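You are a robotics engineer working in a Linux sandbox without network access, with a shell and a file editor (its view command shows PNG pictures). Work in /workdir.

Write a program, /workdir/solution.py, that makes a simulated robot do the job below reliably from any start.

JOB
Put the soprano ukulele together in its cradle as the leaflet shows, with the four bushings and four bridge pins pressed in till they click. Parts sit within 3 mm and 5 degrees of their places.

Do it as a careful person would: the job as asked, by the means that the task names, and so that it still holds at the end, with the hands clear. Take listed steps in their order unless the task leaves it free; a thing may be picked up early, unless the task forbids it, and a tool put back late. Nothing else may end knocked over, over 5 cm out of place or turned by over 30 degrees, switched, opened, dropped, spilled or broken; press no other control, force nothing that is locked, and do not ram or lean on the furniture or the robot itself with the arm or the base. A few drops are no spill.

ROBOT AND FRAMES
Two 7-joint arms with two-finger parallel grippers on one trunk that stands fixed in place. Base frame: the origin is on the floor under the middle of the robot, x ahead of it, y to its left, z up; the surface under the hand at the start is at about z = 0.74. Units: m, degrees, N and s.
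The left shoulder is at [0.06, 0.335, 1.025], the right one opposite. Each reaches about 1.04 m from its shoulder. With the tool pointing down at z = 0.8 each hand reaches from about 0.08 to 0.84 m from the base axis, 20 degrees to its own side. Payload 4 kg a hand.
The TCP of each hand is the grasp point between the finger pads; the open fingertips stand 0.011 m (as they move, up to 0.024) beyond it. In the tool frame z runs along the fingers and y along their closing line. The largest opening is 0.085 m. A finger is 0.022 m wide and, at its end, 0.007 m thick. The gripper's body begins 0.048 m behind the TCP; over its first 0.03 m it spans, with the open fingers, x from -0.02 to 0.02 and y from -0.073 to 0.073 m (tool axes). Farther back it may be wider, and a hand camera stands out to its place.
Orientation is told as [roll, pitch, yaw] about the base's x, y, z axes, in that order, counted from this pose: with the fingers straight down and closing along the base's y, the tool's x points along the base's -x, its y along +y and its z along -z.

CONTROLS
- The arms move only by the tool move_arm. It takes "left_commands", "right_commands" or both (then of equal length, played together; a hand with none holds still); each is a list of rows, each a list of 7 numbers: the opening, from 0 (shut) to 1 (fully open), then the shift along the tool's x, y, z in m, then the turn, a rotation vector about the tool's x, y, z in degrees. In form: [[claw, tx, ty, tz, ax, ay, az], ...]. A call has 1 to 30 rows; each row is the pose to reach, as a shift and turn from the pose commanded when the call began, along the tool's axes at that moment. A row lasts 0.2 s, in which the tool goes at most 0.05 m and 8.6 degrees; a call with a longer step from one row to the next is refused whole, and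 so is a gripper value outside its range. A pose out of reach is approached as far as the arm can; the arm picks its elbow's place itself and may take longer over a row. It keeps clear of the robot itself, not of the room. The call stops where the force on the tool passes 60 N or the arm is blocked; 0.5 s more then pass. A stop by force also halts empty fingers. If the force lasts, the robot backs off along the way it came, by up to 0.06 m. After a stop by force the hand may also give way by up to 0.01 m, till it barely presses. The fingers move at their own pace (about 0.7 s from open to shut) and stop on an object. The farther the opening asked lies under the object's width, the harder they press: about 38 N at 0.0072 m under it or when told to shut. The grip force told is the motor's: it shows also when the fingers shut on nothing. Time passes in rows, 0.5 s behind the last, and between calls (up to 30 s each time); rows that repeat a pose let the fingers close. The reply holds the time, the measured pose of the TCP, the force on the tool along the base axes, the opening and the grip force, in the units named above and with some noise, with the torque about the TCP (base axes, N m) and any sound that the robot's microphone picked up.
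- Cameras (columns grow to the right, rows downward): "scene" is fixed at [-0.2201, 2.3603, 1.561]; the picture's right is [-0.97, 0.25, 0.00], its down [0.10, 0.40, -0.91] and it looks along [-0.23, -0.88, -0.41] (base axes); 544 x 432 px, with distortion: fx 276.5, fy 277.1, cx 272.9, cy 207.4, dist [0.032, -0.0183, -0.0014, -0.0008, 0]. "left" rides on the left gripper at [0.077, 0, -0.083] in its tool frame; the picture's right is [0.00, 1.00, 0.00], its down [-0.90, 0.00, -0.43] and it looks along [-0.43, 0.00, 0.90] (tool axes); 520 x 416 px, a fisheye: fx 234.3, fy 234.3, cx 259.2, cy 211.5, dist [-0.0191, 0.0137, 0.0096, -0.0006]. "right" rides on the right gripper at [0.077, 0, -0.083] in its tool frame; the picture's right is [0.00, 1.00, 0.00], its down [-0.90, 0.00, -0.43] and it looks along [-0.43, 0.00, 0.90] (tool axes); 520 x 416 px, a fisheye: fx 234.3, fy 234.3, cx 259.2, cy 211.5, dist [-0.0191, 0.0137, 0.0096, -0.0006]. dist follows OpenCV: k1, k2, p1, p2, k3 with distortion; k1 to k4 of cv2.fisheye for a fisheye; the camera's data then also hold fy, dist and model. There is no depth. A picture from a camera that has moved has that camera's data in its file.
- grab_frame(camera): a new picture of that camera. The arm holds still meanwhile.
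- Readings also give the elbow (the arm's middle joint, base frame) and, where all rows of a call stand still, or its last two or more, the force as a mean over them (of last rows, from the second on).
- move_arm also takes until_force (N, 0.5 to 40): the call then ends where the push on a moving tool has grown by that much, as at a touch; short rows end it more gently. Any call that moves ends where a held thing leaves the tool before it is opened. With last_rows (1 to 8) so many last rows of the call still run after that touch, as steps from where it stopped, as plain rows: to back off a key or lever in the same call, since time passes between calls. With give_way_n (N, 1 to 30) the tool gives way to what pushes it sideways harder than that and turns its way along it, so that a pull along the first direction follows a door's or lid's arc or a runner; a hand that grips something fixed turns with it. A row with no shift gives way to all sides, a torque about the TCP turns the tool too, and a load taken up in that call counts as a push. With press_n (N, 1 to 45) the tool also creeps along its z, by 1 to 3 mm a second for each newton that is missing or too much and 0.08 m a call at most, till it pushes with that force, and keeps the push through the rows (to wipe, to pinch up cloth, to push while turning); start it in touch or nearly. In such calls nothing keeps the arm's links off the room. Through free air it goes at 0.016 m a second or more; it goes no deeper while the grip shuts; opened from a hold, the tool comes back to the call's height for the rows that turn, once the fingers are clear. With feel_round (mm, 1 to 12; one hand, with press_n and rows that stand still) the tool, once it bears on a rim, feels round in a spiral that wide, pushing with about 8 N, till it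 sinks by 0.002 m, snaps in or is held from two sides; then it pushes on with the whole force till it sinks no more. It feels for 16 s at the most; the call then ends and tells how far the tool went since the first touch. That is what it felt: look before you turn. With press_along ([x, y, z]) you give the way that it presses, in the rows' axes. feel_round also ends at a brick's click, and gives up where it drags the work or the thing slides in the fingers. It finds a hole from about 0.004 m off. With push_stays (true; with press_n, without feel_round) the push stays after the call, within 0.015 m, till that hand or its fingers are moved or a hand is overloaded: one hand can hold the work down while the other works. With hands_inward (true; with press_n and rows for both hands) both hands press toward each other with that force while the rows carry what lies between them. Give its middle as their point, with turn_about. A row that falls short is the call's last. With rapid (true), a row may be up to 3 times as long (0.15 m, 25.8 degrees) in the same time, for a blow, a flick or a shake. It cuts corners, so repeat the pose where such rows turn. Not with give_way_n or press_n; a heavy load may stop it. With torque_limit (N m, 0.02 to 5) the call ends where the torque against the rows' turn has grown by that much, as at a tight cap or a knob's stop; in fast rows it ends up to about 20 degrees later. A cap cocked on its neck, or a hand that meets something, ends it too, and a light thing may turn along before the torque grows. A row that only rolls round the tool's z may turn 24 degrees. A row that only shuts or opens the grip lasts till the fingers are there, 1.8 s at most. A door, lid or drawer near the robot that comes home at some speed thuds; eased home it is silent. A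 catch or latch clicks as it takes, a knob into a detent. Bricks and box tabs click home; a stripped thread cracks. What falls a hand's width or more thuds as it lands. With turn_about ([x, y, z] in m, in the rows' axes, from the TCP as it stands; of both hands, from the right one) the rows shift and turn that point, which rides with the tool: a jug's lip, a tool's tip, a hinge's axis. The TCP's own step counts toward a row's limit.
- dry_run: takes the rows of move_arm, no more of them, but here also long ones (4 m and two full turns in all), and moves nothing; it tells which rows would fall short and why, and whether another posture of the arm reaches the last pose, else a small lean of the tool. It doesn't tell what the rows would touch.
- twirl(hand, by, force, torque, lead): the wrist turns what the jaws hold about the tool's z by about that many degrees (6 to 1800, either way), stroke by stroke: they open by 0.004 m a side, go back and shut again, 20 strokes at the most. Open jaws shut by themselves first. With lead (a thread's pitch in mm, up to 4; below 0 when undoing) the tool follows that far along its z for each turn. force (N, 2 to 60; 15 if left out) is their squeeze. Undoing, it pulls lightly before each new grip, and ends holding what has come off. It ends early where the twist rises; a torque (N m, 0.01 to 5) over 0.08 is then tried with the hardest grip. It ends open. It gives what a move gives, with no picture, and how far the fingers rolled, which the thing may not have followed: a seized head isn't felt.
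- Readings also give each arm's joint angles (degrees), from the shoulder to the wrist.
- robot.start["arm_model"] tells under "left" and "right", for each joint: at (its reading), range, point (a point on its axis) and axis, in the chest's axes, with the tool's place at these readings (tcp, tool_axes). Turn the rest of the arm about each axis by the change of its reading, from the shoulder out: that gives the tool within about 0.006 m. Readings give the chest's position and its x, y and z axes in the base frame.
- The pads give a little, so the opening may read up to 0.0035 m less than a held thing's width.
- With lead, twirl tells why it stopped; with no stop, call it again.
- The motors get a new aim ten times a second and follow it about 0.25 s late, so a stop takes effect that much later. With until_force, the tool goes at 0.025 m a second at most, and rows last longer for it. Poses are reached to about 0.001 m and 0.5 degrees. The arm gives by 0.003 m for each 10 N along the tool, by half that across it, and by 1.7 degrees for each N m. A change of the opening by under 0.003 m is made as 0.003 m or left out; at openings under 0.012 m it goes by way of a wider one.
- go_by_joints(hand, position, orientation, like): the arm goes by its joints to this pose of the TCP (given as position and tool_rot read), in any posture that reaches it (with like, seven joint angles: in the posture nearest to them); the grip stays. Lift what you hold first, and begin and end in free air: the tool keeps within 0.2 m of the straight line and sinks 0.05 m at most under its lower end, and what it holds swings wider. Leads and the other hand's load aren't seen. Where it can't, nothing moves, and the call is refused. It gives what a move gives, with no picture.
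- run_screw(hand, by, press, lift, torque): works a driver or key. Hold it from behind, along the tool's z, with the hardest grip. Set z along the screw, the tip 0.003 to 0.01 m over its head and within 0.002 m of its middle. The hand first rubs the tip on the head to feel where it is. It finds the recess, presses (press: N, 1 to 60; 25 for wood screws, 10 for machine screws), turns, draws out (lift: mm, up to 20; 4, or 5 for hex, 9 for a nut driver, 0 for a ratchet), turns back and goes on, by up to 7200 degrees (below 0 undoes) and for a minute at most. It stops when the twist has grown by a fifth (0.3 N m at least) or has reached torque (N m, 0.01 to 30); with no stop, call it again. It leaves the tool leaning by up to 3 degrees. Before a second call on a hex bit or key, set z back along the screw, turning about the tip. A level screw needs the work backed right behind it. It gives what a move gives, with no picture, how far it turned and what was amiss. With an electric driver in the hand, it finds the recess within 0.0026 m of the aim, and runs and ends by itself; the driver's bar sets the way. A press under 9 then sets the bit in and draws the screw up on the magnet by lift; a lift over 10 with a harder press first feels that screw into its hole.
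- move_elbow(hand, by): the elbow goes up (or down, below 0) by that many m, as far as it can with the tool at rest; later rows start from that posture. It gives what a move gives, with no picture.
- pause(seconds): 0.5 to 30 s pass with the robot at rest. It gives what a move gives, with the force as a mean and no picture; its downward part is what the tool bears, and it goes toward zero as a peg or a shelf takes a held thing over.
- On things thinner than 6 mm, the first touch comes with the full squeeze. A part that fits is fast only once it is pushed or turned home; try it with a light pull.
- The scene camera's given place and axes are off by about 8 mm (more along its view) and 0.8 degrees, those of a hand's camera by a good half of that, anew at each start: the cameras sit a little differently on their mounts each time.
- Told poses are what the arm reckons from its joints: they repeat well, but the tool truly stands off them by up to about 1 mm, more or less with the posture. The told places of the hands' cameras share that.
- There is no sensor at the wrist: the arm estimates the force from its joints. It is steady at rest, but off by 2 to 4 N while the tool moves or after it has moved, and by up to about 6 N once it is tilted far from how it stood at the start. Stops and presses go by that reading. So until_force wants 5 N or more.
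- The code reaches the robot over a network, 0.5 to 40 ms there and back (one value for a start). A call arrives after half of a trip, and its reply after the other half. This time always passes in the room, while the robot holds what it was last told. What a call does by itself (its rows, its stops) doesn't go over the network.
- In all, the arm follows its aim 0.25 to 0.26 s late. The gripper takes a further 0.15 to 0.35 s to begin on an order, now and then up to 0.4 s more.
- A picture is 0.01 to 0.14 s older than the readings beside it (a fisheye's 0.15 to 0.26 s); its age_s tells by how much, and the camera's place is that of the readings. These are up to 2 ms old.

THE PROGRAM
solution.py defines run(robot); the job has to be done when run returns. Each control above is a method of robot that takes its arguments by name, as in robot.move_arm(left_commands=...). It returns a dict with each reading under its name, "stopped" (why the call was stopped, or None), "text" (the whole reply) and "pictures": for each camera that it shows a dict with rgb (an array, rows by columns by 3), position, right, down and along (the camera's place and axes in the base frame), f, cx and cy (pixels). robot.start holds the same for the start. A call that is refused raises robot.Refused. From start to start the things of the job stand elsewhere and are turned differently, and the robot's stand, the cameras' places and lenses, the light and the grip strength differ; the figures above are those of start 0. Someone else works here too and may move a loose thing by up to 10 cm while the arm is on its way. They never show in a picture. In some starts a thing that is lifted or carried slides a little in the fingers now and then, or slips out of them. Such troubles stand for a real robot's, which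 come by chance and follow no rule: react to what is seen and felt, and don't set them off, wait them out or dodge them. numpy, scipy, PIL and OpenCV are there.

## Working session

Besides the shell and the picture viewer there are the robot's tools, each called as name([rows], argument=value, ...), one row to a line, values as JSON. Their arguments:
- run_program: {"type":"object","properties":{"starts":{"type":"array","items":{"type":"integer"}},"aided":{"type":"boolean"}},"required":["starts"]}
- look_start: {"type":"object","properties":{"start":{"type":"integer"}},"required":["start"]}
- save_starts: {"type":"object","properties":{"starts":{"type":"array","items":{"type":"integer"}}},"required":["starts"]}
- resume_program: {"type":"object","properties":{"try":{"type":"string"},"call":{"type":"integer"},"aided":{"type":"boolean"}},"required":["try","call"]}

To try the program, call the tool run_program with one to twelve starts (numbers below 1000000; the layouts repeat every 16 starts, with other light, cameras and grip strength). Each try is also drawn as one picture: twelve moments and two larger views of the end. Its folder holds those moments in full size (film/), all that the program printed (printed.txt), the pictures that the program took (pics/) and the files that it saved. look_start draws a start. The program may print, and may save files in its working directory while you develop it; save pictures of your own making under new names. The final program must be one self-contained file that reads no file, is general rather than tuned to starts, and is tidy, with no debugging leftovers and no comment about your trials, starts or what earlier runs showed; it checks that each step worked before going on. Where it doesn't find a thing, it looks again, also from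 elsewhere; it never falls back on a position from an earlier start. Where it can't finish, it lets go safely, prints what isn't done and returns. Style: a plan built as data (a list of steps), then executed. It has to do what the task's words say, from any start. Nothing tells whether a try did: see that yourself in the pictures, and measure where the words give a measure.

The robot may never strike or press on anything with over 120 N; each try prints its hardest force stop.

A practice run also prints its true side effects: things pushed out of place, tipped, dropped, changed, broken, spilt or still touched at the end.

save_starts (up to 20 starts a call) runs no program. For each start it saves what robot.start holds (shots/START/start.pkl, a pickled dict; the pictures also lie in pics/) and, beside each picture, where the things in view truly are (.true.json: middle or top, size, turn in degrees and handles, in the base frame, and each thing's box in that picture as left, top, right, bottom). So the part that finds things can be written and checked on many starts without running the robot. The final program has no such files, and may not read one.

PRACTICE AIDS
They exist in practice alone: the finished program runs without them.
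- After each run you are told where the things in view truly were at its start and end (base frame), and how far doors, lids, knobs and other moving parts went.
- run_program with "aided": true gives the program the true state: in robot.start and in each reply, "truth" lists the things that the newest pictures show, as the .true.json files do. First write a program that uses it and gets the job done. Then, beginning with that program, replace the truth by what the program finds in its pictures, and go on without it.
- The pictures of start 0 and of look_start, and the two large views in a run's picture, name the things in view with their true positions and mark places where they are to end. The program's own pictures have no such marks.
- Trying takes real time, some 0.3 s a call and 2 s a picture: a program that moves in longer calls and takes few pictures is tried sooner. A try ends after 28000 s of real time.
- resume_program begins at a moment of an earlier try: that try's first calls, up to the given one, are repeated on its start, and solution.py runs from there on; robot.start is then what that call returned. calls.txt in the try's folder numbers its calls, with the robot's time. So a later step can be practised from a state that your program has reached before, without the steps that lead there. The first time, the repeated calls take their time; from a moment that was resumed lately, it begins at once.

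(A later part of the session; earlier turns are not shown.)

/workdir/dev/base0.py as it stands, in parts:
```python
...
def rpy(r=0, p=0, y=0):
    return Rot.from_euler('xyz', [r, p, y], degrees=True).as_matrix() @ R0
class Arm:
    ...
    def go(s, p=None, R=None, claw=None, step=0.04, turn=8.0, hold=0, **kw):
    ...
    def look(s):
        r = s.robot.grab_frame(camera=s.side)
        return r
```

View /workdir/runs/002_start3/film.png

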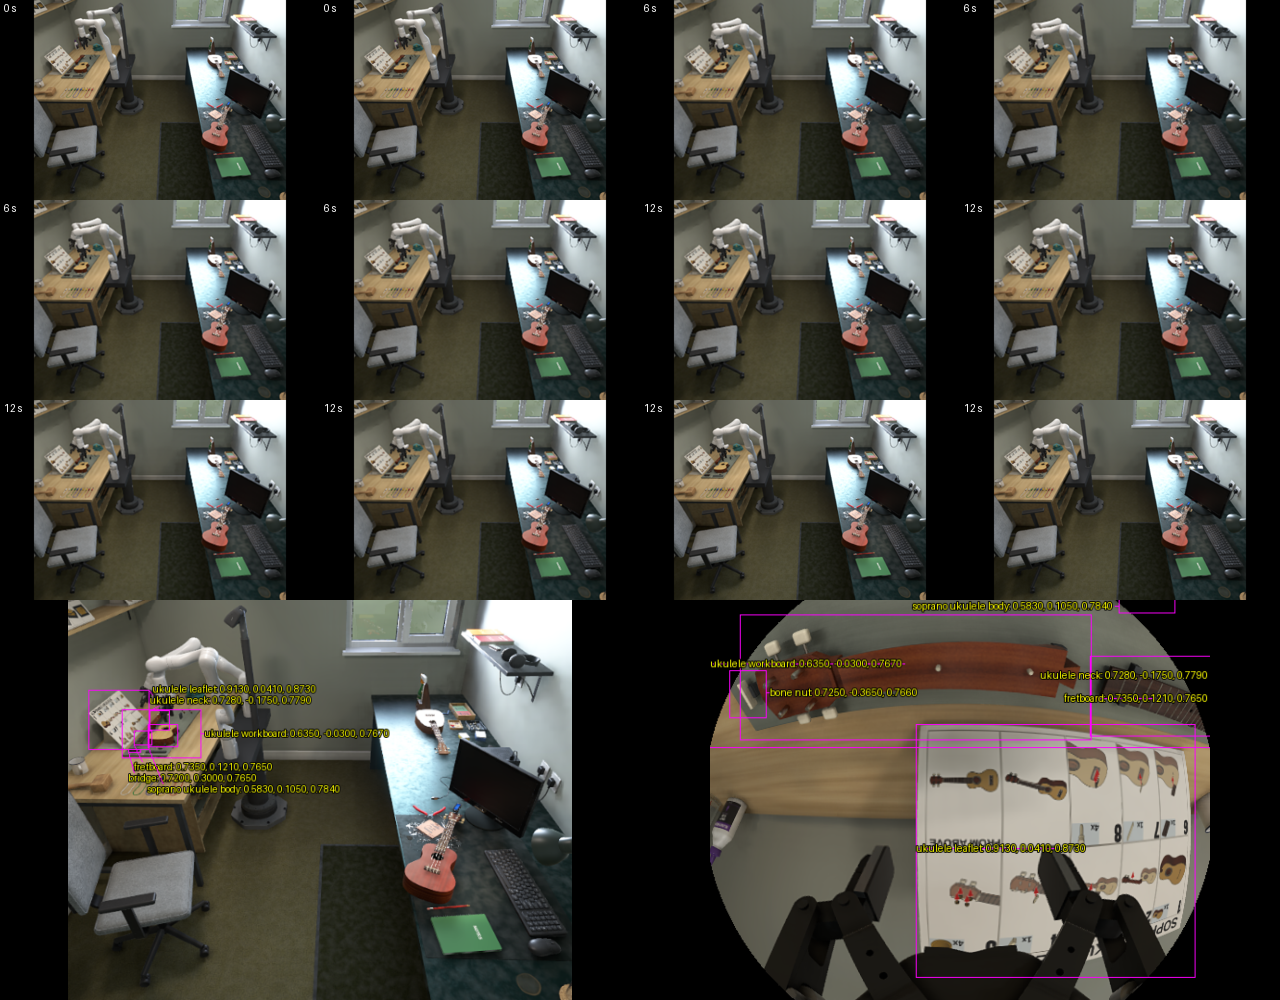

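```bash
cd /workdir; python3 -c "
from PIL import Image
W=Image.new('RGB',(2080,832))
for j,n in enumerate(['008','010']):
    W.paste(Image.open(f'runs/002_start3/pics/{n}_right.png').rotate(180).resize((1040,832),Image.LANCZOS),(j*1040,0))
W.save('v/a.png')
"
```

```text
(no output)
```

View /workdir/v/a.png

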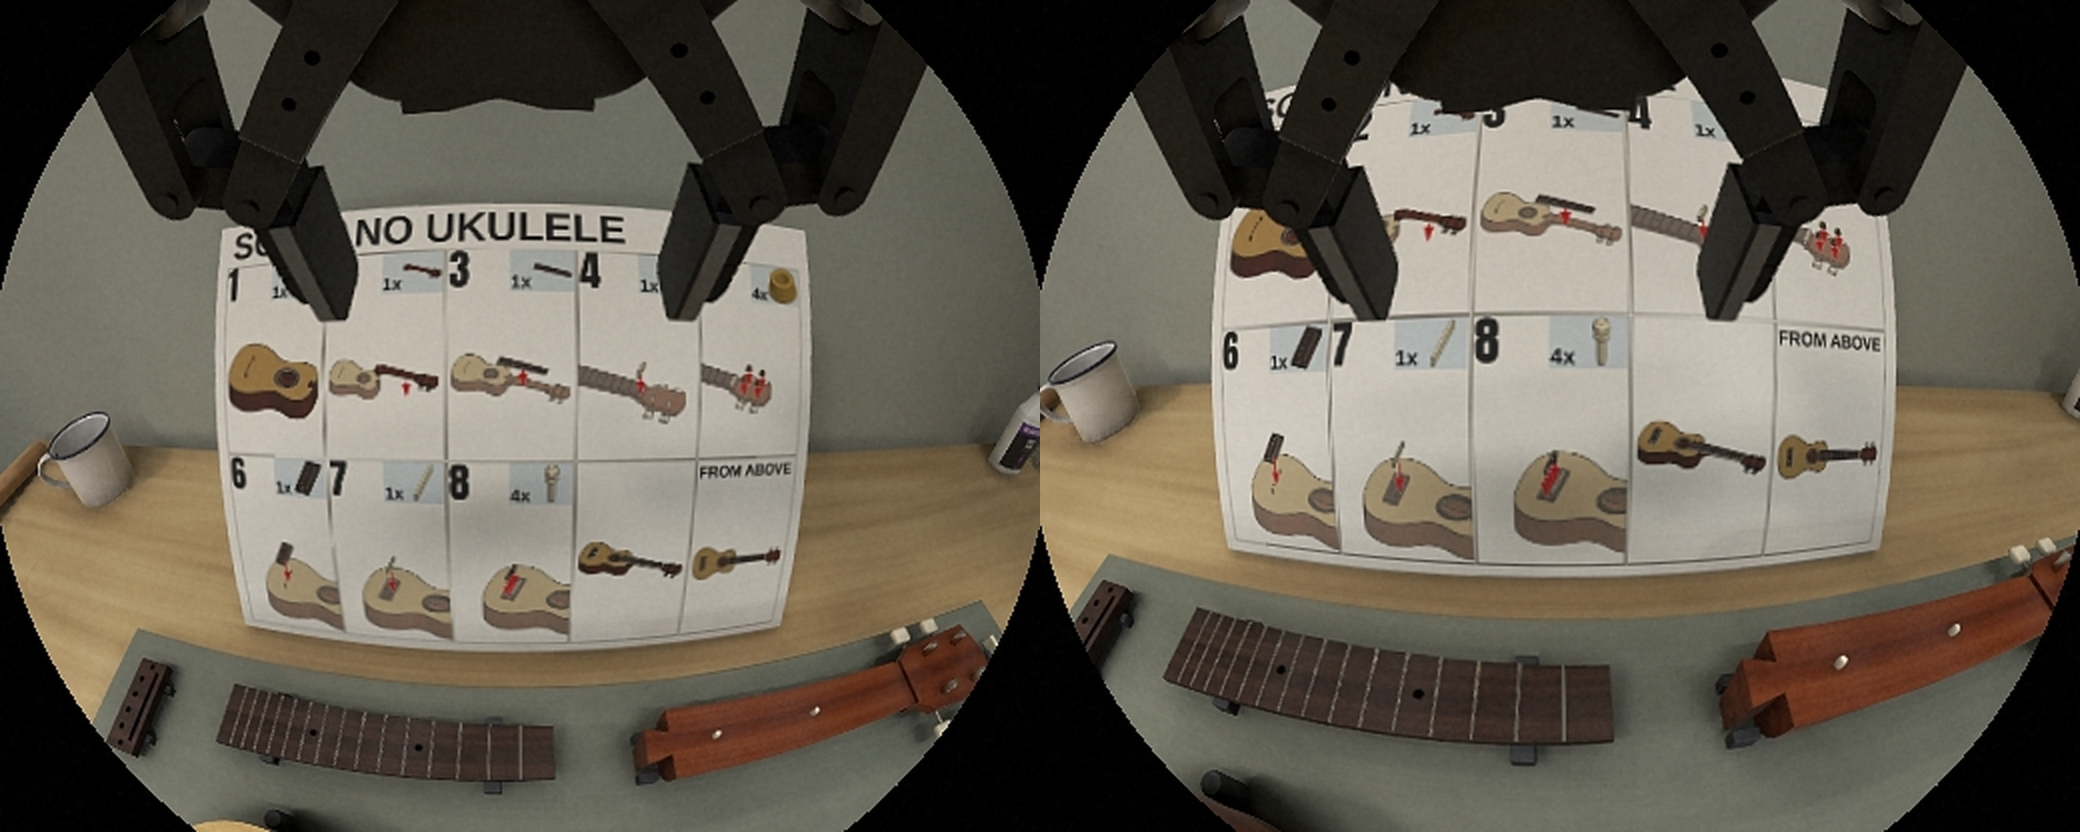

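```bash
cd /workdir && cat > dev/e2.py <<'EOF'
def run(robot):
    A = Arm(robot, 'right'); L = Arm(robot, 'left')
    out = []
    def shot(H, name, p, R, lift=None):
        if lift:
            H.go([H.p[0], H.p[1], lift]); H.go([p[0], p[1], lift], R)
        r = H.go(p, R, hold=2)
        g = H.look()
        out.append(dict(name=name, side=H.side, pic=g['pictures'][H.side], p=H.mp, R=H.mR, truth=g.get('truth'), q=r[H.side+'_joint angles']))
        print(name, H.mp - p, r[H.side+'_tool_rot'], r['stopped'], r[H.side+'_joint angles'], list(r['pictures']))
    L.go([0.35, 0.5, 1.0])
    shot(A, 'bush', [0.61,-0.35,0.80], rpy(), 0.95)
    shot(A, 'rest', [0.61,-0.24,0.83], rpy(), 0.9)
    shot(A, 'head', [0.75,-0.28,0.84], rpy(), 0.9)
    shot(A, 'nut', [0.75,-0.385,0.80], rpy(), 0.9)
    shot(A, 'neckmid', [0.75,-0.15,0.84], rpy(), 0.9)
    shot(A, 'heel', [0.75,-0.04,0.84], rpy(), 0.9)
    shot(A, 'mortise', [0.61,-0.02,0.845], rpy(), 0.9)
    shot(A, 'mortise2', [0.583,-0.045,0.82], rpy(0,-20,90), 0.9)
    shot(A, 'neckside', [0.66,-0.20,0.83], rpy(0,-30,0), 0.9)
    shot(A, 'neckside2', [0.66,-0.08,0.83], rpy(0,-30,0), 0.9)
    A.go([0.6,-0.1,0.95], rpy()); A.go([0.4,-0.45,1.0])
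    shot(L, 'fret', [0.76,0.07,0.84], rpy(), 0.95)
    shot(L, 'fret2', [0.76,0.18,0.84], rpy(), 0.9)
    shot(L, 'bridge', [0.75,0.30,0.80], rpy(), 0.9)
    shot(L, 'bridge2', [0.70,0.31,0.80], rpy(0,-30,0), 0.9)
    shot(L, 'saddle', [0.60,0.30,0.80], rpy(), 0.9)
    shot(L, 'saddle2', [0.56,0.28,0.81], rpy(0,-20,-90), 0.9)
    shot(L, 'holes', [0.61,0.16,0.845], rpy(), 0.9)
    shot(L, 'pins', [0.53,0.33,0.83], rpy(), 0.9)
    pickle.dump(out, open('survey.pkl','wb'))
EOF
cat dev/base0.py dev/e2.py > solution.py
```

```text
(no output)
```

run_program(starts=[3], aided=true)

```text
start 3: the program ran to its end; ended at 92 s after 75 calls; force stops 0; side effects: none; picture: runs/003_start3/film.png
truly, at the start (base frame, m): ukulele neck middle [0.728, -0.175, 0.779], turned -90.0 degrees; fretboard middle [0.735, 0.121, 0.765], turned -90.0 degrees; bone nut middle [0.725, -0.365, 0.766], turned -90.0 degrees; bridge middle [0.72, 0.3, 0.765], turned -90.0 degrees; bone saddle middle [0.56, 0.26, 0.766], turned -90.0 degrees; tuner bushing middle [0.53, -0.33, 0.764], turned -90.0 degrees; tuner bushing middle [0.56, -0.375, 0.764], turned -90.0 degrees; soprano ukulele body middle [0.583, 0.105, 0.784], turned -90.0 degrees
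truly, at the end (base frame, m): ukulele neck middle [0.728, -0.175, 0.779], turned -90.0 degrees; fretboard middle [0.735, 0.121, 0.765], turned -90.0 degrees; bridge middle [0.72, 0.3, 0.765], turned -90.0 degrees; bone saddle middle [0.56, 0.26, 0.766], turned -90.0 degrees; bridge pin middle [0.565, 0.363, 0.743], turned -65.0 degrees; bridge pin middle [0.583, 0.4, 0.743], turned 62.0 degrees; bridge pin middle [0.455, 0.364, 0.743], turned 66.0 degrees; soprano ukulele body middle [0.583, 0.105, 0.784], turned -90.0 degrees; green plug middle [0.485, 0.613, 0.747], turned 130.0 degrees; blue plug middle [0.455, 0.613, 0.747], turned 170.0 degrees; blue plug middle [0.415, 0.613, 0.747], turned 31.0 degrees; yellow plug middle [0.385, 0.613, 0.747], turned 168.0 degrees; white plug middle [0.595, 0.621, 0.745], turned 165.0 degrees; yellow plug middle [0.345, 0.613, 0.747], turned 119.0 degrees; red plug middle [0.315, 0.613, 0.747], turned 171.0 degrees; red plug middle [0.275, 0.613, 0.747], turned 13.0 degrees
bush [-0.0004 -0.0003  0.    ] [0.0, 0.0, 0.0] None [-20.0, 52.2, -33.1, 81.8, 31.6, 55.4, 159.0] []
rest [-0.0006 -0.0003 -0.0005] [0.0, 0.0, 0.0] None [-8.8, 50.7, -34.4, 78.8, 30.3, 59.8, 149.0] []
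head [-3.e-04 -1.e-04 -3.e-04] [0.0, 0.0, 0.0] None [-3.6, 68.2, -32.6, 33.6, 30.3, 83.0, 166.1] []
nut [-1.e-04 -3.e-04 -5.e-04] [0.0, 0.0, 0.0] None [-14.4, 71.7, -39.8, 36.3, 38.1, 79.8, 171.7] []
neckmid [-1.e-04 -5.e-04 -3.e-04] [0.1, -0.2, 0.0] None [9.4, 73.6, -36.2, 20.5, 34.5, 89.5, 158.6] []
heel [-0.0016 -0.0981 -0.0007] [0.1, -0.3, -0.1] None [11.3, 73.2, -29.9, 20.1, 28.6, 88.9, 158.8] []
mortise [-0.0021 -0.0979 -0.0016] [0.1, -0.3, 0.0] None [5.9, 52.0, -31.3, 70.7, 27.2, 64.0, 140.9] []
mortise2 [-0.0021 -0.095  -0.0016] [3.3, -14.5, 61.8] None [-20.9, 91.9, -107.5, 89.4, 90.4, 92.7, 174.0] []
neckside [-0.0805 -0.113   0.0092] [-6.2, -26.7, -24.4] None [-28.5, 73.7, -87.4, 108.5, 99.6, 95.0, 74.9] []
neckside2 [-0.0251 -0.1266 -0.0022] [-6.2, -26.7, -24.4] None [-11.9, 75.8, -83.1, 90.8, 100.5, 95.1, 76.5] []
fret [-0.038   0.0384 -0.0007] [-0.2, -0.3, 0.0] None [7.9, 73.3, -56.1, 30.5, 52.7, 88.4, 147.2] []
fret2 [-0.037   0.0389 -0.0008] [-0.2, -0.3, 0.0] None [-5.8, 70.2, -57.9, 42.9, 53.1, 84.4, 150.4] []
bridge [-0.0367  0.0378 -0.0008] [-0.1, -0.3, 0.0] None [-19.3, 71.2, -58.3, 52.4, 55.2, 78.3, 155.8] []
bridge2 [-0.037   0.0386 -0.0015] [0.0, -30.2, 0.1] None [-34.8, 57.2, -53.6, 104.9, 98.4, 37.0, 103.2] []
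saddle [-0.0364  0.039  -0.0019] [-0.1, -0.3, -0.1] None [-33.8, 60.4, -61.9, 92.3, 58.3, 64.3, 136.5] []
saddle2 [-0.027   0.0496  0.058 ] [-3.8, -12.6, -54.0] None [-37.3, 99.3, -129.4, 99.2, 90.8, 117.3, 175.5] []
holes [0.0361 0.0985 0.0391] [7.4, 3.7, 35.4] None [-13.9, 71.0, -79.5, 53.5, 67.1, 101.2, 106.1] []
pins [-0.0469  0.022   0.0663] [7.4, 3.9, 35.4] None [-40.7, 60.5, -84.2, 94.9, 57.5, 90.3, 94.3] []
```

```bash
cd /workdir; ls runs/003_start3; cat > dev/mont.py <<'EOF'
import sys, pickle, numpy as np, cv2
def mont(ims, cols, path, scale=1.0, labels=None):
    ims=[cv2.resize(np.ascontiguousarray(i),None,fx=scale,fy=scale,interpolation=cv2.INTER_CUBIC) if scale!=1 else np.ascontiguousarray(i).copy() for i in ims]
    h=max(i.shape[0] for i in ims); w=max(i.shape[1] for i in ims)
    rows=(len(ims)+cols-1)//cols
    W=np.zeros((rows*h,cols*w,3),np.uint8)
    for k,i in enumerate(ims):
        if i.ndim==2: i=np.dstack([i]*3)
        if labels: cv2.putText(i,str(labels[k]),(3,14),cv2.FONT_HERSHEY_SIMPLEX,0.5,(255,255,0),1)
        W[(k//cols)*h:(k//cols)*h+i.shape[0],(k%cols)*w:(k%cols)*w+i.shape[1]]=i
    cv2.imwrite(path,W[:,:,::-1])
EOF
python3 -c "
import sys; sys.path.insert(0,'dev')
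from mont import *
S=pickle.load(open('runs/003_start3/survey.pkl','rb'))
sel=[0,1,2,3,4,7]
mont([S[i]['pic']['rgb'][:330,40:480] for i in sel],3,'v/a.png',1.5,[S[i]['name'] for i in sel])
sel=[8,10,12,13,14,15]
mont([S[i]['pic']['rgb'][:330,40:480] for i in sel],3,'v/b.png',1.5,[S[i]['name'] for i in sel])
"
```

```text
calls.txt
film
film.png
pics
printed.txt
solution.py
survey.pkl
```

View /workdir/v/a.png

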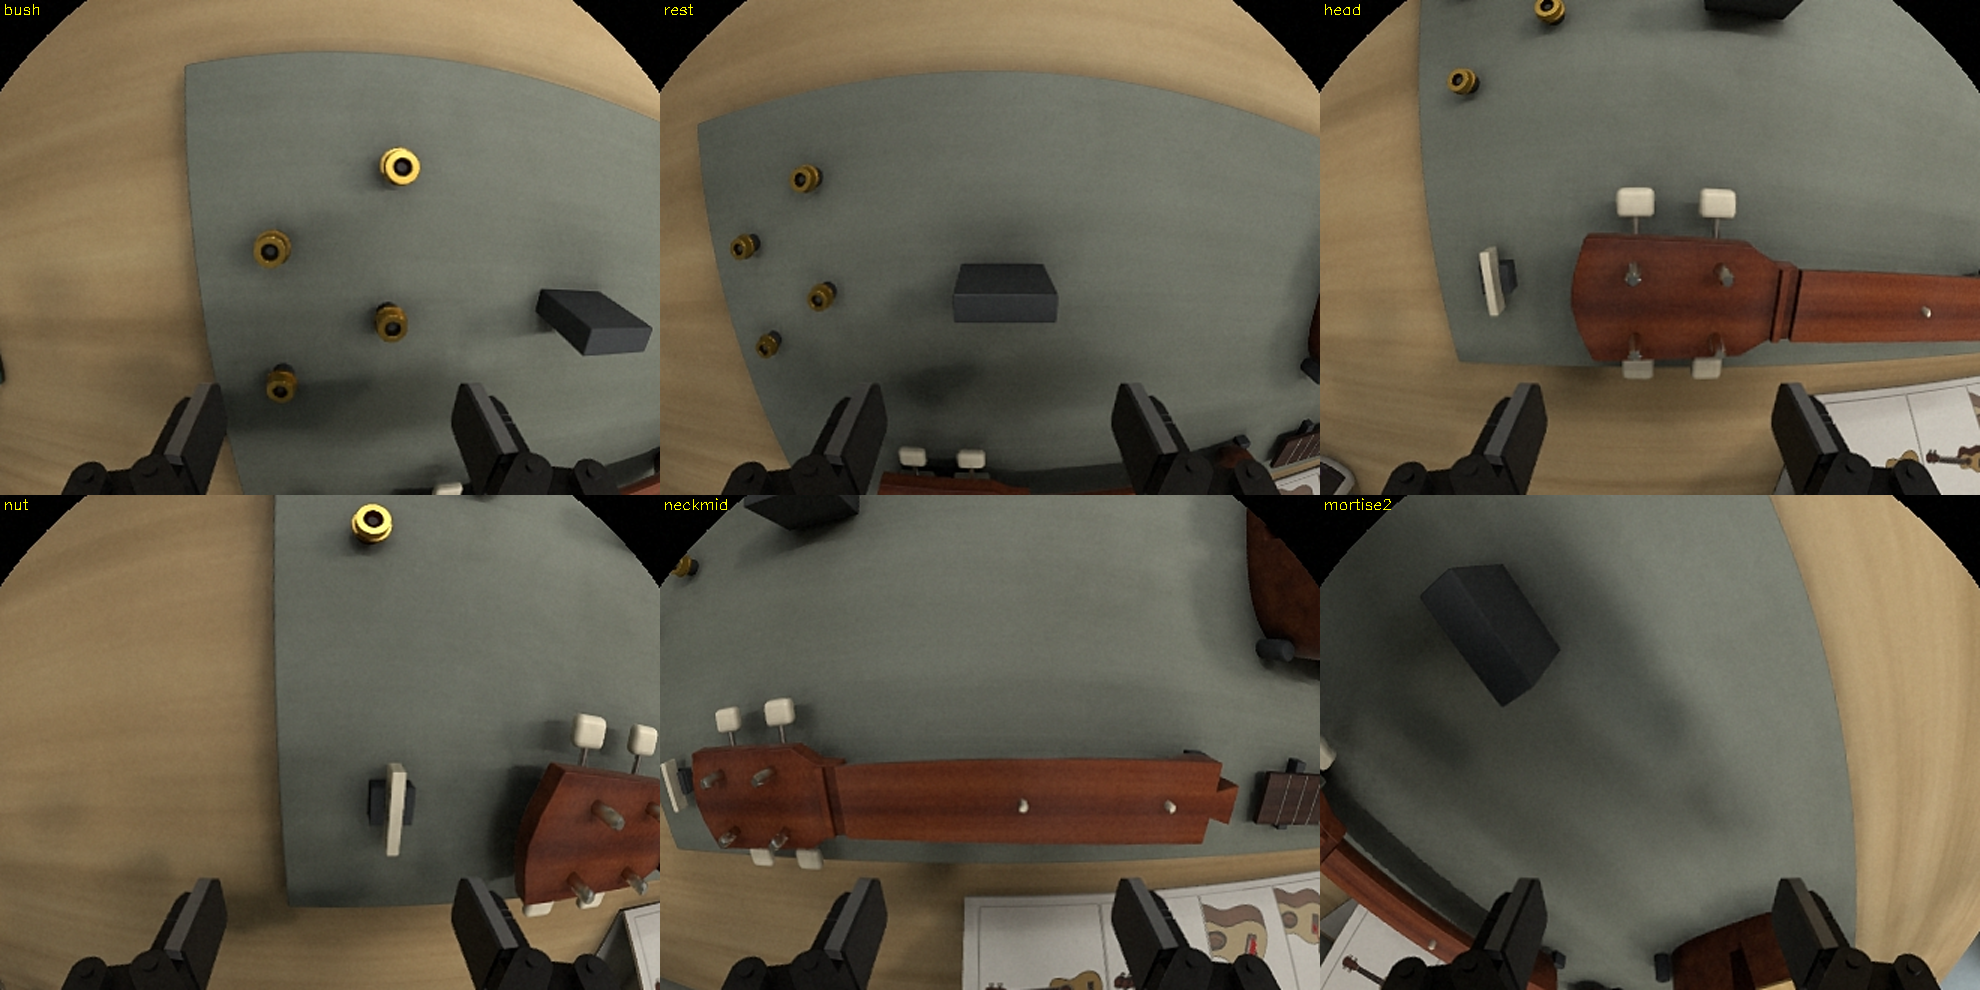

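View /workdir/v/b.png

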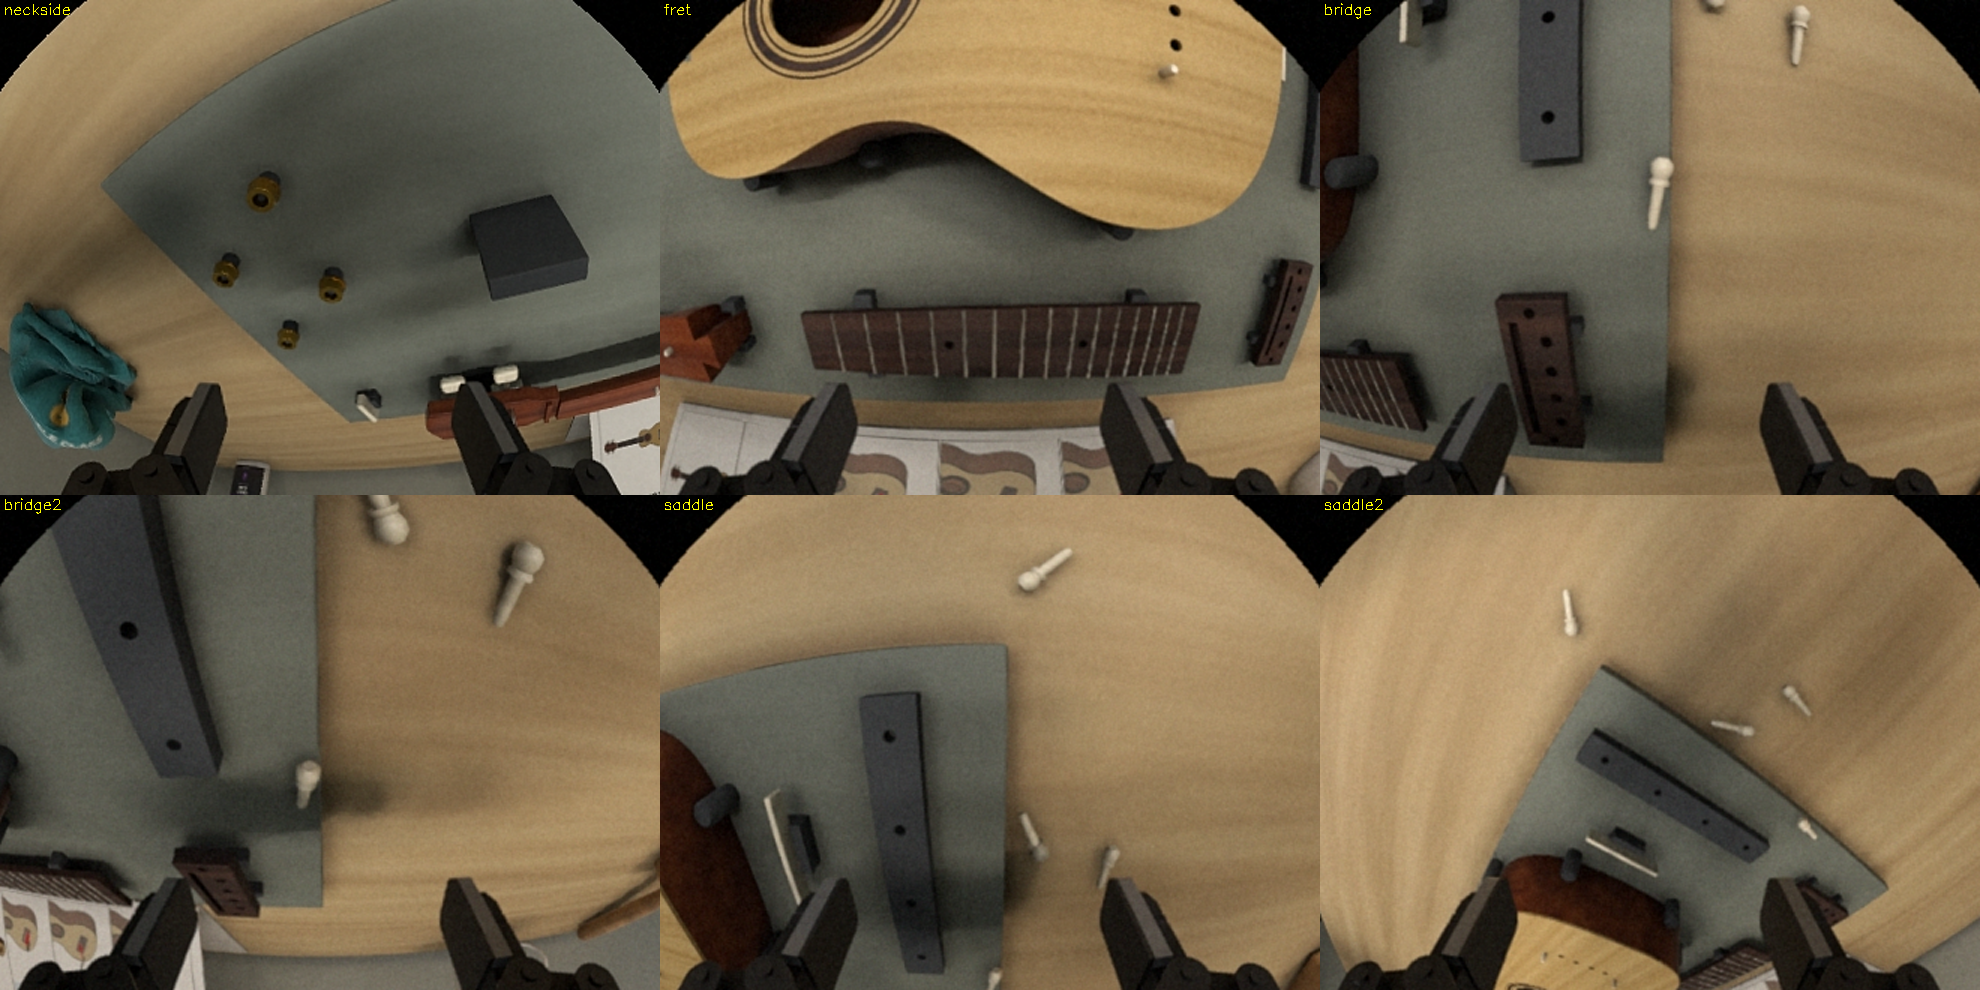

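```bash
cd /workdir; cat > dev/kin.py <<'EOF'
import numpy as np, pickle
from scipy.spatial.transform import Rotation as Rot
from scipy.optimize import least_squares
R0 = np.diag([-1.0, 1.0, -1.0])
def rpy(r=0, p=0, y=0):
    return Rot.from_euler('xyz', [r, p, y], degrees=True).as_matrix() @ R0
class Kin:
    def __init__(s, start, side):
        m = start['arm_model'][side]
        s.at=np.array(m['at']); s.rng=np.array(m['range']); s.pt=np.array(m['point']); s.ax=np.array(m['axis']); s.ax/=np.linalg.norm(s.ax,axis=1)[:,None]
        s.tcp=np.array(m['tcp']); s.TR=np.array(m['tool_axes']).T
        s.c=np.array(start['chest position'])
    def fk(s,q):
        R=np.eye(3); t=np.zeros(3); pts=[]; axs=[]
        for i in range(7):
            pts.append(R@s.pt[i]+t+s.c); axs.append(R@s.ax[i])
            Ri=Rot.from_rotvec(s.ax[i]*np.radians(q[i]-s.at[i])).as_matrix()
            t=t+R@(s.pt[i]-Ri@s.pt[i]); R=R@Ri
        return R@s.tcp+t+s.c, R@s.TR, np.array(pts), np.array(axs)
    def ik(s,p,R,q0):
        def f(q):
            a,B,_,_=s.fk(q)
            return np.r_[(a-p)*1000,Rot.from_matrix(R.T@B).as_rotvec()*300,(q-q0)*0.002]
        r=least_squares(f,np.clip(q0,s.rng[:,0]+1.1,s.rng[:,1]-1.1),bounds=(s.rng[:,0]+1,s.rng[:,1]-1))
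        return r.x,np.linalg.norm(r.fun[:6])
EOF
python3 -c "
import sys; sys.path.insert(0,'dev')
from kin import *
np.set_printoptions(precision=4,suppress=True,linewidth=150)
st=pickle.load(open('shots/3/start.pkl','rb'))
S=pickle.load(open('runs/003_start3/survey.pkl','rb'))
K={s:Kin(st,s) for s in ('left','right')}
for s in S:
    p,R,pts,ax=K[s['side']].fk(s['q'])
    print(s['name'],p-s['p'],Rot.from_matrix(R.T@s['R']).as_rotvec(degrees=True),np.linalg.norm(s['p']-s['R'][:,2]*0.3094-pts[1]), s['R'].T@(s['pic']['position']-s['p']))
for i in range(16):
    st=pickle.load(open(f'shots/{i}/start.pkl','rb'))
    print(i,st['left_position'],st['left_tool_rot'],st['right_position'],st['right_tool_rot'],st['chest position'],st['pictures']['left']['f'],st['pictures']['left']['cx'],st['pictures']['left']['cy'],st['pictures']['left']['dist'],st['pictures']['right']['f'],st['pictures']['left']['rgb'].shape, st['left_joint angles'][6],st['right_joint angles'][6])
"
```

```text
bush [-0.0001  0.0003  0.0003] [ 0.0073 -0.002   0.0238] 0.5579649425260477 [ 0.0769 -0.0004 -0.083 ]
rest [-0.0002  0.0008 -0.0003] [ 0.0543 -0.0632  0.0364] 0.5697925701622188 [ 0.0767 -0.0004 -0.0831]
head [-0.0001 -0.0005 -0.0005] [-0.0541 -0.0923 -0.0202] 0.7031876296785051 [ 0.0766 -0.0002 -0.0828]
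nut [-0.0004 -0.0005 -0.0005] [ 0.0285 -0.1097 -0.0637] 0.6979883317059545 [ 0.0768 -0.0002 -0.0832]
neckmid [-0.0002 -0.0005 -0.0004] [-0.0491 -0.0978 -0.0712] 0.7228452917101759 [ 0.0768 -0.0003 -0.0833]
heel [-0.0003 -0.0002 -0.0005] [-0.0787  0.0192  0.0586] 0.723930186155675 [ 0.077  -0.0004 -0.083 ]
mortise [ 0.001  -0.0007  0.0004] [ 0.006   0.1279 -0.1872] 0.6009519173454756 [ 0.0768 -0.0003 -0.0832]
mortise2 [ 0.0002 -0.0003 -0.0001] [ 0.0117 -0.0044 -0.0441] 0.5239173375289031 [ 0.0773 -0.0006 -0.0831]
neckside [ 0.0001  0.0006 -0.0002] [ 0.0663 -0.0275 -0.0556] 0.4335075219079363 [ 0.0766 -0.0002 -0.0828]
neckside2 [ 0.0002 -0.0006 -0.0001] [-0.0777  0.0479 -0.0489] 0.5176602250987542 [ 0.0764 -0.0001 -0.0827]
fret [-0.0001 -0.0002 -0.0004] [ 0.0883 -0.083  -0.0254] 0.7080373252283537 [ 0.0776 -0.0003 -0.083 ]
fret2 [ 0.     -0.0005 -0.0002] [-0.0123 -0.0745  0.0157] 0.6831074872945571 [ 0.0776 -0.0006 -0.083 ]
bridge [ 0.0002 -0.     -0.0001] [-0.0647 -0.0434  0.0637] 0.6587287103285441 [ 0.0775 -0.0004 -0.0831]
bridge2 [-0.0001 -0.0002 -0.0001] [ 0.0207 -0.0032 -0.0105] 0.45244008087199356 [ 0.0775 -0.0003 -0.0833]
saddle [-0.0001 -0.0004 -0.    ] [ 0.0209  0.019  -0.0464] 0.5116421196308888 [ 0.0778 -0.0004 -0.0829]
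saddle2 [ 0.      0.0002 -0.0003] [-0.0925 -0.0303 -0.0502] 0.4796720111444545 [ 0.0774 -0.0007 -0.0829]
holes [0.0006 0.0003 0.0006] [-0.0877  0.0141  0.1101] 0.6553276954432973 [ 0.0774  0.0002 -0.083 ]
pins [-0.0003 -0.0002 -0.0001] [0.1015 0.0081 0.0316] 0.4992851198377147 [ 0.0778 -0.0001 -0.0827]
0 [0.4237, 0.1783, 1.0661] [0.0, 0.0, 0.0] [0.4211, -0.1851, 1.1139] [0.1, -0.1, 0.0] [0.0, 0.0001, 1.0246] 234.3 259.2 211.5 [-0.0191  0.0137  0.0096 -0.0006] 234.3 (416, 520, 3) 150.0 142.3
1 [0.4284, 0.1663, 1.0767] [0.0, 0.0, 0.0] [0.4946, -0.2245, 1.0367] [0.0, 0.0, 0.0] [0.0001, 0.0001, 1.0248] 234.3 259.2 211.5 [-0.0191  0.0137  0.0096 -0.0006] 234.3 (416, 520, 3) 147.7 145.3
2 [0.4387, 0.1378, 1.1144] [0.0, 0.0, 0.1] [0.4708, -0.2713, 1.0599] [0.1, -0.1, 0.0] [0.0, 0.0, 1.0248] 234.3 259.2 211.5 [-0.0191  0.0137  0.0096 -0.0006] 234.3 (416, 520, 3) 145.5 140.3
3 [0.4108, 0.2055, 1.114] [-0.1, 0.0, 0.0] [0.4229, -0.1807, 1.1176] [0.0, 0.0, 0.0] [0.0001, -0.0001, 1.0248] 234.3 259.2 211.5 [-0.0191  0.0137  0.0096 -0.0006] 234.3 (416, 520, 3) 156.5 146.4
4 [0.5138, 0.1769, 1.0275] [0.0, 0.0, 0.0] [0.4305, -0.16, 1.0907] [0.0, 0.0, 0.0] [0.0, 0.0, 1.0247] 234.3 259.2 211.5 [-0.0191  0.0137  0.0096 -0.0006] 234.3 (416, 520, 3) 144.5 141.4
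5 [0.4094, 0.2102, 1.1162] [0.0, -0.1, 0.1] [0.4461, -0.1114, 1.035] [0.0, 0.0, 0.0] [0.0001, -0.0, 1.0249] 234.3 259.2 211.5 [-0.0191  0.0137  0.0096 -0.0006] 234.3 (416, 520, 3) 133.6 139.0
6 [0.4458, 0.1125, 1.0548] [0.0, 0.0, 0.1] [0.4906, -0.2333, 1.0424] [0.0, 0.0, 0.0] [-0.0001, 0.0001, 1.0247] 234.3 259.2 211.5 [-0.0191  0.0137  0.0096 -0.0006] 234.3 (416, 520, 3) 138.6 145.7
7 [0.5052, 0.1996, 1.0429] [0.0, 0.0, 0.0] [0.42, -0.1874, 1.0814] [0.0, 0.0, 0.0] [0.0001, 0.0001, 1.0248] 234.3 259.2 211.5 [-0.0191  0.0137  0.0096 -0.0006] 234.3 (416, 520, 3) 144.8 142.4
8 [0.4982, 0.2166, 1.0312] [0.0, 0.0, -0.1] [0.432, -0.1569, 1.0647] [0.0, 0.1, 0.0] [0.0001, 0.0, 1.0249] 234.3 259.2 211.5 [-0.0191  0.0137  0.0096 -0.0006] 234.3 (416, 520, 3) 147.2 141.9
9 [0.5227, 0.1471, 1.0167] [0.0, 0.0, 0.0] [0.503, -0.2068, 1.0338] [0.0, 0.0, 0.0] [-0.0001, 0.0, 1.0249] 234.3 259.2 211.5 [-0.0191  0.0137  0.0096 -0.0006] 234.3 (416, 520, 3) 141.2 142.4
10 [0.4034, 0.2203, 1.0939] [0.1, -0.1, 0.0] [0.4839, -0.2476, 1.0407] [0.0, -0.1, 0.0] [0.0001, 0.0, 1.0249] 234.3 259.2 211.5 [-0.0191  0.0137  0.0096 -0.0006] 234.3 (416, 520, 3) 132.4 139.7
11 [0.4831, 0.2485, 1.054] [0.0, 0.1, 0.1] [0.4089, -0.2089, 1.0905] [-0.1, 0.0, 0.2] [0.0, -0.0, 1.0248] 234.3 259.2 211.5 [-0.0191  0.0137  0.0096 -0.0006] 234.3 (416, 520, 3) 159.7 139.8
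12 [0.4911, 0.2345, 1.0544] [0.0, -0.1, 0.1] [0.5069, -0.1955, 1.0187] [0.0, -0.1, 0.0] [0.0, 0.0, 1.0249] 234.3 259.2 211.5 [-0.0191  0.0137  0.0096 -0.0006] 234.3 (416, 520, 3) 139.1 142.2
13 [0.5213, 0.1537, 1.026] [0.0, 0.0, 0.1] [0.4761, -0.2624, 1.0797] [0.0, 0.0, 0.0] [0.0, -0.0002, 1.0248] 234.3 259.2 211.5 [-0.0191  0.0137  0.0096 -0.0006] 234.3 (416, 520, 3) 143.7 139.0
14 [0.5011, 0.2115, 1.0409] [0.0, -0.1, 0.1] [0.4898, -0.2362, 1.0211] [0.0, -0.1, -0.1] [0.0, 0.0001, 1.0248] 234.3 259.2 211.5 [-0.0191  0.0137  0.0096 -0.0006] 234.3 (416, 520, 3) 152.4 141.8
15 [0.5083, 0.193, 1.0153] [0.0, 0.0, 0.0] [0.443, -0.1238, 1.1162] [0.0, 0.0, 0.0] [-0.0, -0.0, 1.0248] 234.3 259.2 211.5 [-0.0191  0.0137  0.0096 -0.0006] 234.3 (416, 520, 3) 145.3 142.6
```

```bash
cd /workdir && cat > dev/base1.py <<'EOF'
import numpy as np, cv2, pickle, time
from scipy.spatial.transform import Rotation as Rot
np.set_printoptions(precision=4, suppress=True, linewidth=160)
R0 = np.diag([-1.0, 1.0, -1.0])
def rpy(r=0, p=0, y=0):
    return Rot.from_euler('xyz', [r, p, y], degrees=True).as_matrix() @ R0
def ypr(y=0, p=0, r=0):
    return rpy(r, p, y)
OUT = []
class Arm:
    def __init__(s, robot, side):
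        s.robot, s.side = robot, side
        s.read(robot.start); s.claw = min(1.0, s.gap/0.085)
    def read(s, r):
        s.last = r
        s.p = np.array(r[s.side+'_position'], float)
        s.R = rpy(*r[s.side+'_tool_rot'])
        s.F = np.array(r[s.side+'_ft_force'], float)
        s.gap = r[s.side+'_finger_gap']
        s.q = r[s.side+'_joint angles']
    def rows(s, poses, **kw):
        rows = []
        for p, R, c in poses:
            rows.append([float(c), *(s.R.T @ (p - s.p)), *Rot.from_matrix(s.R.T @ R).as_rotvec(degrees=True)])
        r = s.robot.move_arm(**{s.side+'_commands': [[float(x) for x in row] for row in rows]}, **kw)
        s.read(r); s.claw = poses[-1][2]
        return r
    def go(s, p=None, R=None, claw=None, step=0.04, turn=8.0, hold=1, **kw):
        p = s.p.copy() if p is None else np.array(p, float)
        R = s.R.copy() if R is None else R
        claw = s.claw if claw is None else claw
        while True:
            rv = Rot.from_matrix(s.R.T @ R).as_rotvec()
            n = max(1, int(np.ceil(np.linalg.norm(p - s.p)/step)), int(np.ceil(np.degrees(np.linalg.norm(rv))/turn)))
            poses = [(s.p + (p - s.p)*k/n, s.R @ Rot.from_rotvec(rv*k/n).as_matrix(), claw) for k in range(1, n+1)]
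            if n + hold <= 30:
                return s.rows(poses + [poses[-1]]*hold, **kw)
            r = s.rows(poses[:min(n-1,29)], **kw)
            if r['stopped'] or np.linalg.norm(s.p-poses[min(n-1,29)-1][0])>0.01: return r
    def shot(s, name):
        g = s.robot.grab_frame(camera=s.side)
        OUT.append(dict(name=name, side=s.side, pic=g['pictures'][s.side], p=s.p, R=s.R, gap=s.gap, truth=g.get('truth'), q=s.q, F=s.F))
        return OUT[-1]
    def view(s, name, p, R, lift=None, claw=None):
        if lift:
            s.go([s.p[0], s.p[1], max(lift, s.p[2])], hold=0); s.go([p[0], p[1], lift], R, hold=0)
        r = s.go(p, R, claw, hold=3)
        o = s.shot(name)
        e = np.linalg.norm(s.p-p)
        if e > 0.002 or r['stopped']: print(name, 'SHORT', s.p - p, r[s.side+'_tool_rot'], r['stopped'], s.q, extra(r))
        return o
def extra(r):
    return [l for l in r['text'].split('\n') if not l.startswith(('left_','right_','chest','t:')) and 'joints allow' not in l]
def save(name='survey.pkl'):
    pickle.dump(OUT, open(name,'wb'))
EOF
cat > dev/e3.py <<'EOF'
def run(robot):
    t0=time.time()
    A = Arm(robot, 'right'); L = Arm(robot, 'left')
    L.go([0.4, 0.45, 1.0]); 
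    A.go([0.55,-0.3,0.95])
    for k in range(5):
        o=A.shot('settle'); print(o['pic']['position'], o['pic']['along'], o['pic']['age_s'])
        if k==2: A.read(robot.pause(seconds=1)); print(A.p)
    # right half
    A.view('R_over', [0.65,-0.28,0.90], ypr(0))
    A.view('R_bush0', [0.61,-0.35,0.80], ypr(0))
    A.view('R_bush1', [0.60,-0.33,0.795], ypr(0), claw=0.0)
    A.view('R_bushlow', [0.55,-0.35,0.82], ypr(0,-35), claw=1)
    A.view('R_nutlow', [0.70,-0.37,0.825], ypr(0,-35), 0.85)
    A.view('R_nut0', [0.75,-0.385,0.80], ypr(0), 0.85)
    A.view('R_head0', [0.76,-0.275,0.835], ypr(0), 0.85)
    A.view('R_head1', [0.76,-0.22,0.835], ypr(0,-10))
    A.view('R_neck1', [0.76,-0.14,0.835], ypr(0,-10))
    A.view('R_neck2', [0.76,-0.06,0.835], ypr(0,-12))
    A.view('R_neck3', [0.76,-0.0,0.835], ypr(0,-15))
    A.view('R_necklow3', [0.70,-0.06,0.835], ypr(0,-38),0.87)
    A.view('R_necklow2', [0.70,-0.16,0.835], ypr(0,-38))
    A.view('R_necklow1', [0.70,-0.27,0.835], ypr(0,-38))
    A.view('R_rest', [0.62,-0.23,0.83], ypr(0), 0.87)
    A.view('R_mort0', [0.62,-0.01,0.85], ypr(0), 0.87)
    A.view('R_mort1', [0.655,0.0,0.845], ypr(0))
    A.view('R_mort90', [0.583,-0.07,0.845], ypr(-90), 0.87)
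    A.view('R_mort90b', [0.583,-0.04,0.845], ypr(-90))
    A.view('R_heel90', [0.728,-0.10,0.84], ypr(-90,0,-10))
    A.view('R_heel90low', [0.728,-0.05,0.85], ypr(-90,-15,-20),0.87)
    A.view('R_neck90', [0.728,-0.20,0.835], ypr(-90,0,-5),0.87)
    A.view('R_head90', [0.728,-0.31,0.835], ypr(-90))
    A.view('R_nut90', [0.725,-0.40,0.825], ypr(-90))
    A.view('R_bush90', [0.575,-0.40,0.80], ypr(-90), 0.85)
    A.view('R_bush180', [0.52,-0.35,0.80], ypr(-180), 0.87)
    A.view('R_head180', [0.68,-0.28,0.84], ypr(-180), 0.87)
    A.view('R_mort270', [0.583,0.0,0.85], ypr(-270), 0.88)
    A.view('R_mort270low', [0.583,-0.04,0.835], ypr(-270,-30), 0.88)
    A.go([0.55,-0.1,0.95], ypr(-180)); A.go([0.45,-0.3,1.0], ypr(-90)); A.go([0.4,-0.4,1.0], ypr(0))
    print(time.time()-t0)
    L.view('L_over', [0.65,0.25,0.92], ypr(0))
    L.view('L_holes0', [0.62,0.165,0.845], ypr(0))
    L.view('L_holes1', [0.66,0.165,0.845], ypr(0), claw=0.0)
    L.view('L_rose', [0.64,0.06,0.845], ypr(0), claw=1)
    L.view('L_mort', [0.64,0.0,0.845], ypr(0))
    L.view('L_fret0', [0.765,0.06,0.82], ypr(0,-12), 0.87)
    L.view('L_fret1', [0.765,0.12,0.82], ypr(0,-8))
    L.view('L_fret2', [0.765,0.19,0.82], ypr(0,-5))
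    L.view('L_bridge0', [0.76,0.30,0.80], ypr(0))
    L.view('L_bridgelow', [0.70,0.31,0.825], ypr(0,-35), 0.85)
    L.view('L_saddle0', [0.60,0.285,0.805], ypr(0), 0.85)
    L.view('L_pins0', [0.60,0.37,0.79], ypr(0), 0.85)
    L.view('L_pins1', [0.50,0.37,0.78], ypr(0))
    L.view('L_pins90', [0.57,0.42,0.78], ypr(90), 0.87)
    L.view('L_saddle90', [0.56,0.34,0.82], ypr(90), 0.87)
    L.view('L_bridge90', [0.72,0.35,0.80], ypr(90))
    L.view('L_fret90', [0.735,0.24,0.82], ypr(90,0,5), 0.87)
    L.view('L_holes90', [0.583,0.21,0.845], ypr(90), 0.87)
    L.view('L_holes90low', [0.583,0.17,0.88], ypr(90,-30), 0.88)
    L.view('L_mort90', [0.583,0.04,0.845], ypr(90), 0.88)
    L.view('L_holes180', [0.53,0.165,0.845], ypr(180), 0.88)
    L.view('L_holes270', [0.583,0.12,0.845], ypr(270), 0.88)
    L.view('L_saddle270', [0.56,0.25,0.845], ypr(270,-30), 0.88)
    L.view('L_bridge270', [0.72,0.27,0.82], ypr(270,-25), 0.88)
    L.go([0.55,0.3,1.0], ypr(180)); L.go([0.5,0.3,1.0], ypr(90)); L.go([0.45,0.3,1.0], ypr(0))
    A.go([0.45,-0.05,1.0], ypr(0))
    L.view('L_hand', [0.52,0.08,1.06], ypr(0,0,-70))
    A.view('R_hand', [0.45,-0.05,1.0], ypr(0), claw=0.2)
    A.go(R=ypr(-90)); L.shot('L_hand90')
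    print(time.time()-t0)
    save()
EOF
cat dev/base1.py dev/e3.py > solution.py
```

```text
(no output)
```

run_program(starts=[3], aided=true)

```text
start 3: the program ran to its end; ended at 200 s after 183 calls; force stops 0; side effects: none; picture: runs/004_start3/film.png
truly, at the start (base frame, m): ukulele neck middle [0.728, -0.175, 0.779], turned -90.0 degrees; fretboard middle [0.735, 0.121, 0.765], turned -90.0 degrees; bone nut middle [0.725, -0.365, 0.766], turned -90.0 degrees; bridge middle [0.72, 0.3, 0.765], turned -90.0 degrees; bone saddle middle [0.56, 0.26, 0.766], turned -90.0 degrees; tuner bushing middle [0.53, -0.33, 0.764], turned -90.0 degrees; tuner bushing middle [0.56, -0.375, 0.764], turned -90.0 degrees; soprano ukulele body middle [0.583, 0.105, 0.784], turned -90.0 degrees
truly, at the end (base frame, m): ukulele neck middle [0.728, -0.175, 0.779], turned -90.0 degrees; fretboard middle [0.735, 0.121, 0.765], turned -90.0 degrees; bone nut middle [0.725, -0.365, 0.766], turned -90.0 degrees; bridge middle [0.72, 0.3, 0.765], turned -90.0 degrees; bone saddle middle [0.56, 0.26, 0.766], turned -90.0 degrees; soprano ukulele body middle [0.583, 0.105, 0.784], turned -90.0 degrees; ukulele workboard middle [0.635, -0.03, 0.767], turned -90.0 degrees
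[ 0.4732 -0.301   1.0328] [ 0.4297  0.     -0.903 ] 0.233
[ 0.4731 -0.301   1.0328] [ 0.4298 -0.0001 -0.9029] 0.216
[ 0.4731 -0.3009  1.0328] [ 0.4298 -0.0001 -0.9029] 0.233
[ 0.5494 -0.3005  0.95  ]
[ 0.4729 -0.3007  1.033 ] [ 0.43   -0.0002 -0.9029] 0.23
[ 0.4729 -0.3007  1.033 ] [ 0.43   -0.0002 -0.9029] 0.236
R_heel90 SHORT [-0.027   0.0106  0.    ] [-8.0, 0.0, -90.1] None [20.6, 79.1, 57.9, 2.3, 119.7, -107.3, -109.4] ['right hand out of reach, approached as far as the arm can: row 4 (row 4: joint 4 at its end (1 is at the shoulder); short by 0.029 m and 2.0 degrees)']
R_heel90low SHORT [-0.0299 -0.0393  0.0099] [-7.9, 0.1, -90.1] None [20.5, 77.6, 58.1, 1.8, 119.4, -108.8, -109.8] ['right hand out of reach, approached as far as the arm can: row 1 (row 1: joint 4 at its end (1 is at the shoulder); short by 0.017 m and 6.0 degrees)']
R_mort270 SHORT [ 0.0722 -0.2095  0.0297] [0.0, 0.3, 157.9] None [40.2, 78.9, 104.5, 65.0, 94.2, -107.4, -175.2] ['right hand out of reach, approached as far as the arm can: row 1 (row 1: joint 7 at its end (1 is at the shoulder); short by 0.025 m and 8.0 degrees)']
R_mort270low SHORT [ 0.0721 -0.1695  0.0446] [0.0, 0.3, 157.9] None [40.2, 78.9, 104.5, 65.0, 94.2, -107.4, -175.2] ['right hand out of reach, approached as far as the arm can: row 1 (row 1: joint 7 at its end (1 is at the shoulder); short by 0.019 m and 7.0 degrees)']
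37.88230562210083
L_saddle270 SHORT [0.0014 0.0015 0.    ] [0.1, -30.1, -90.1] None [-9.5, 42.6, -1.0, 92.4, -35.9, 55.8, -57.8] []
75.66679835319519
```

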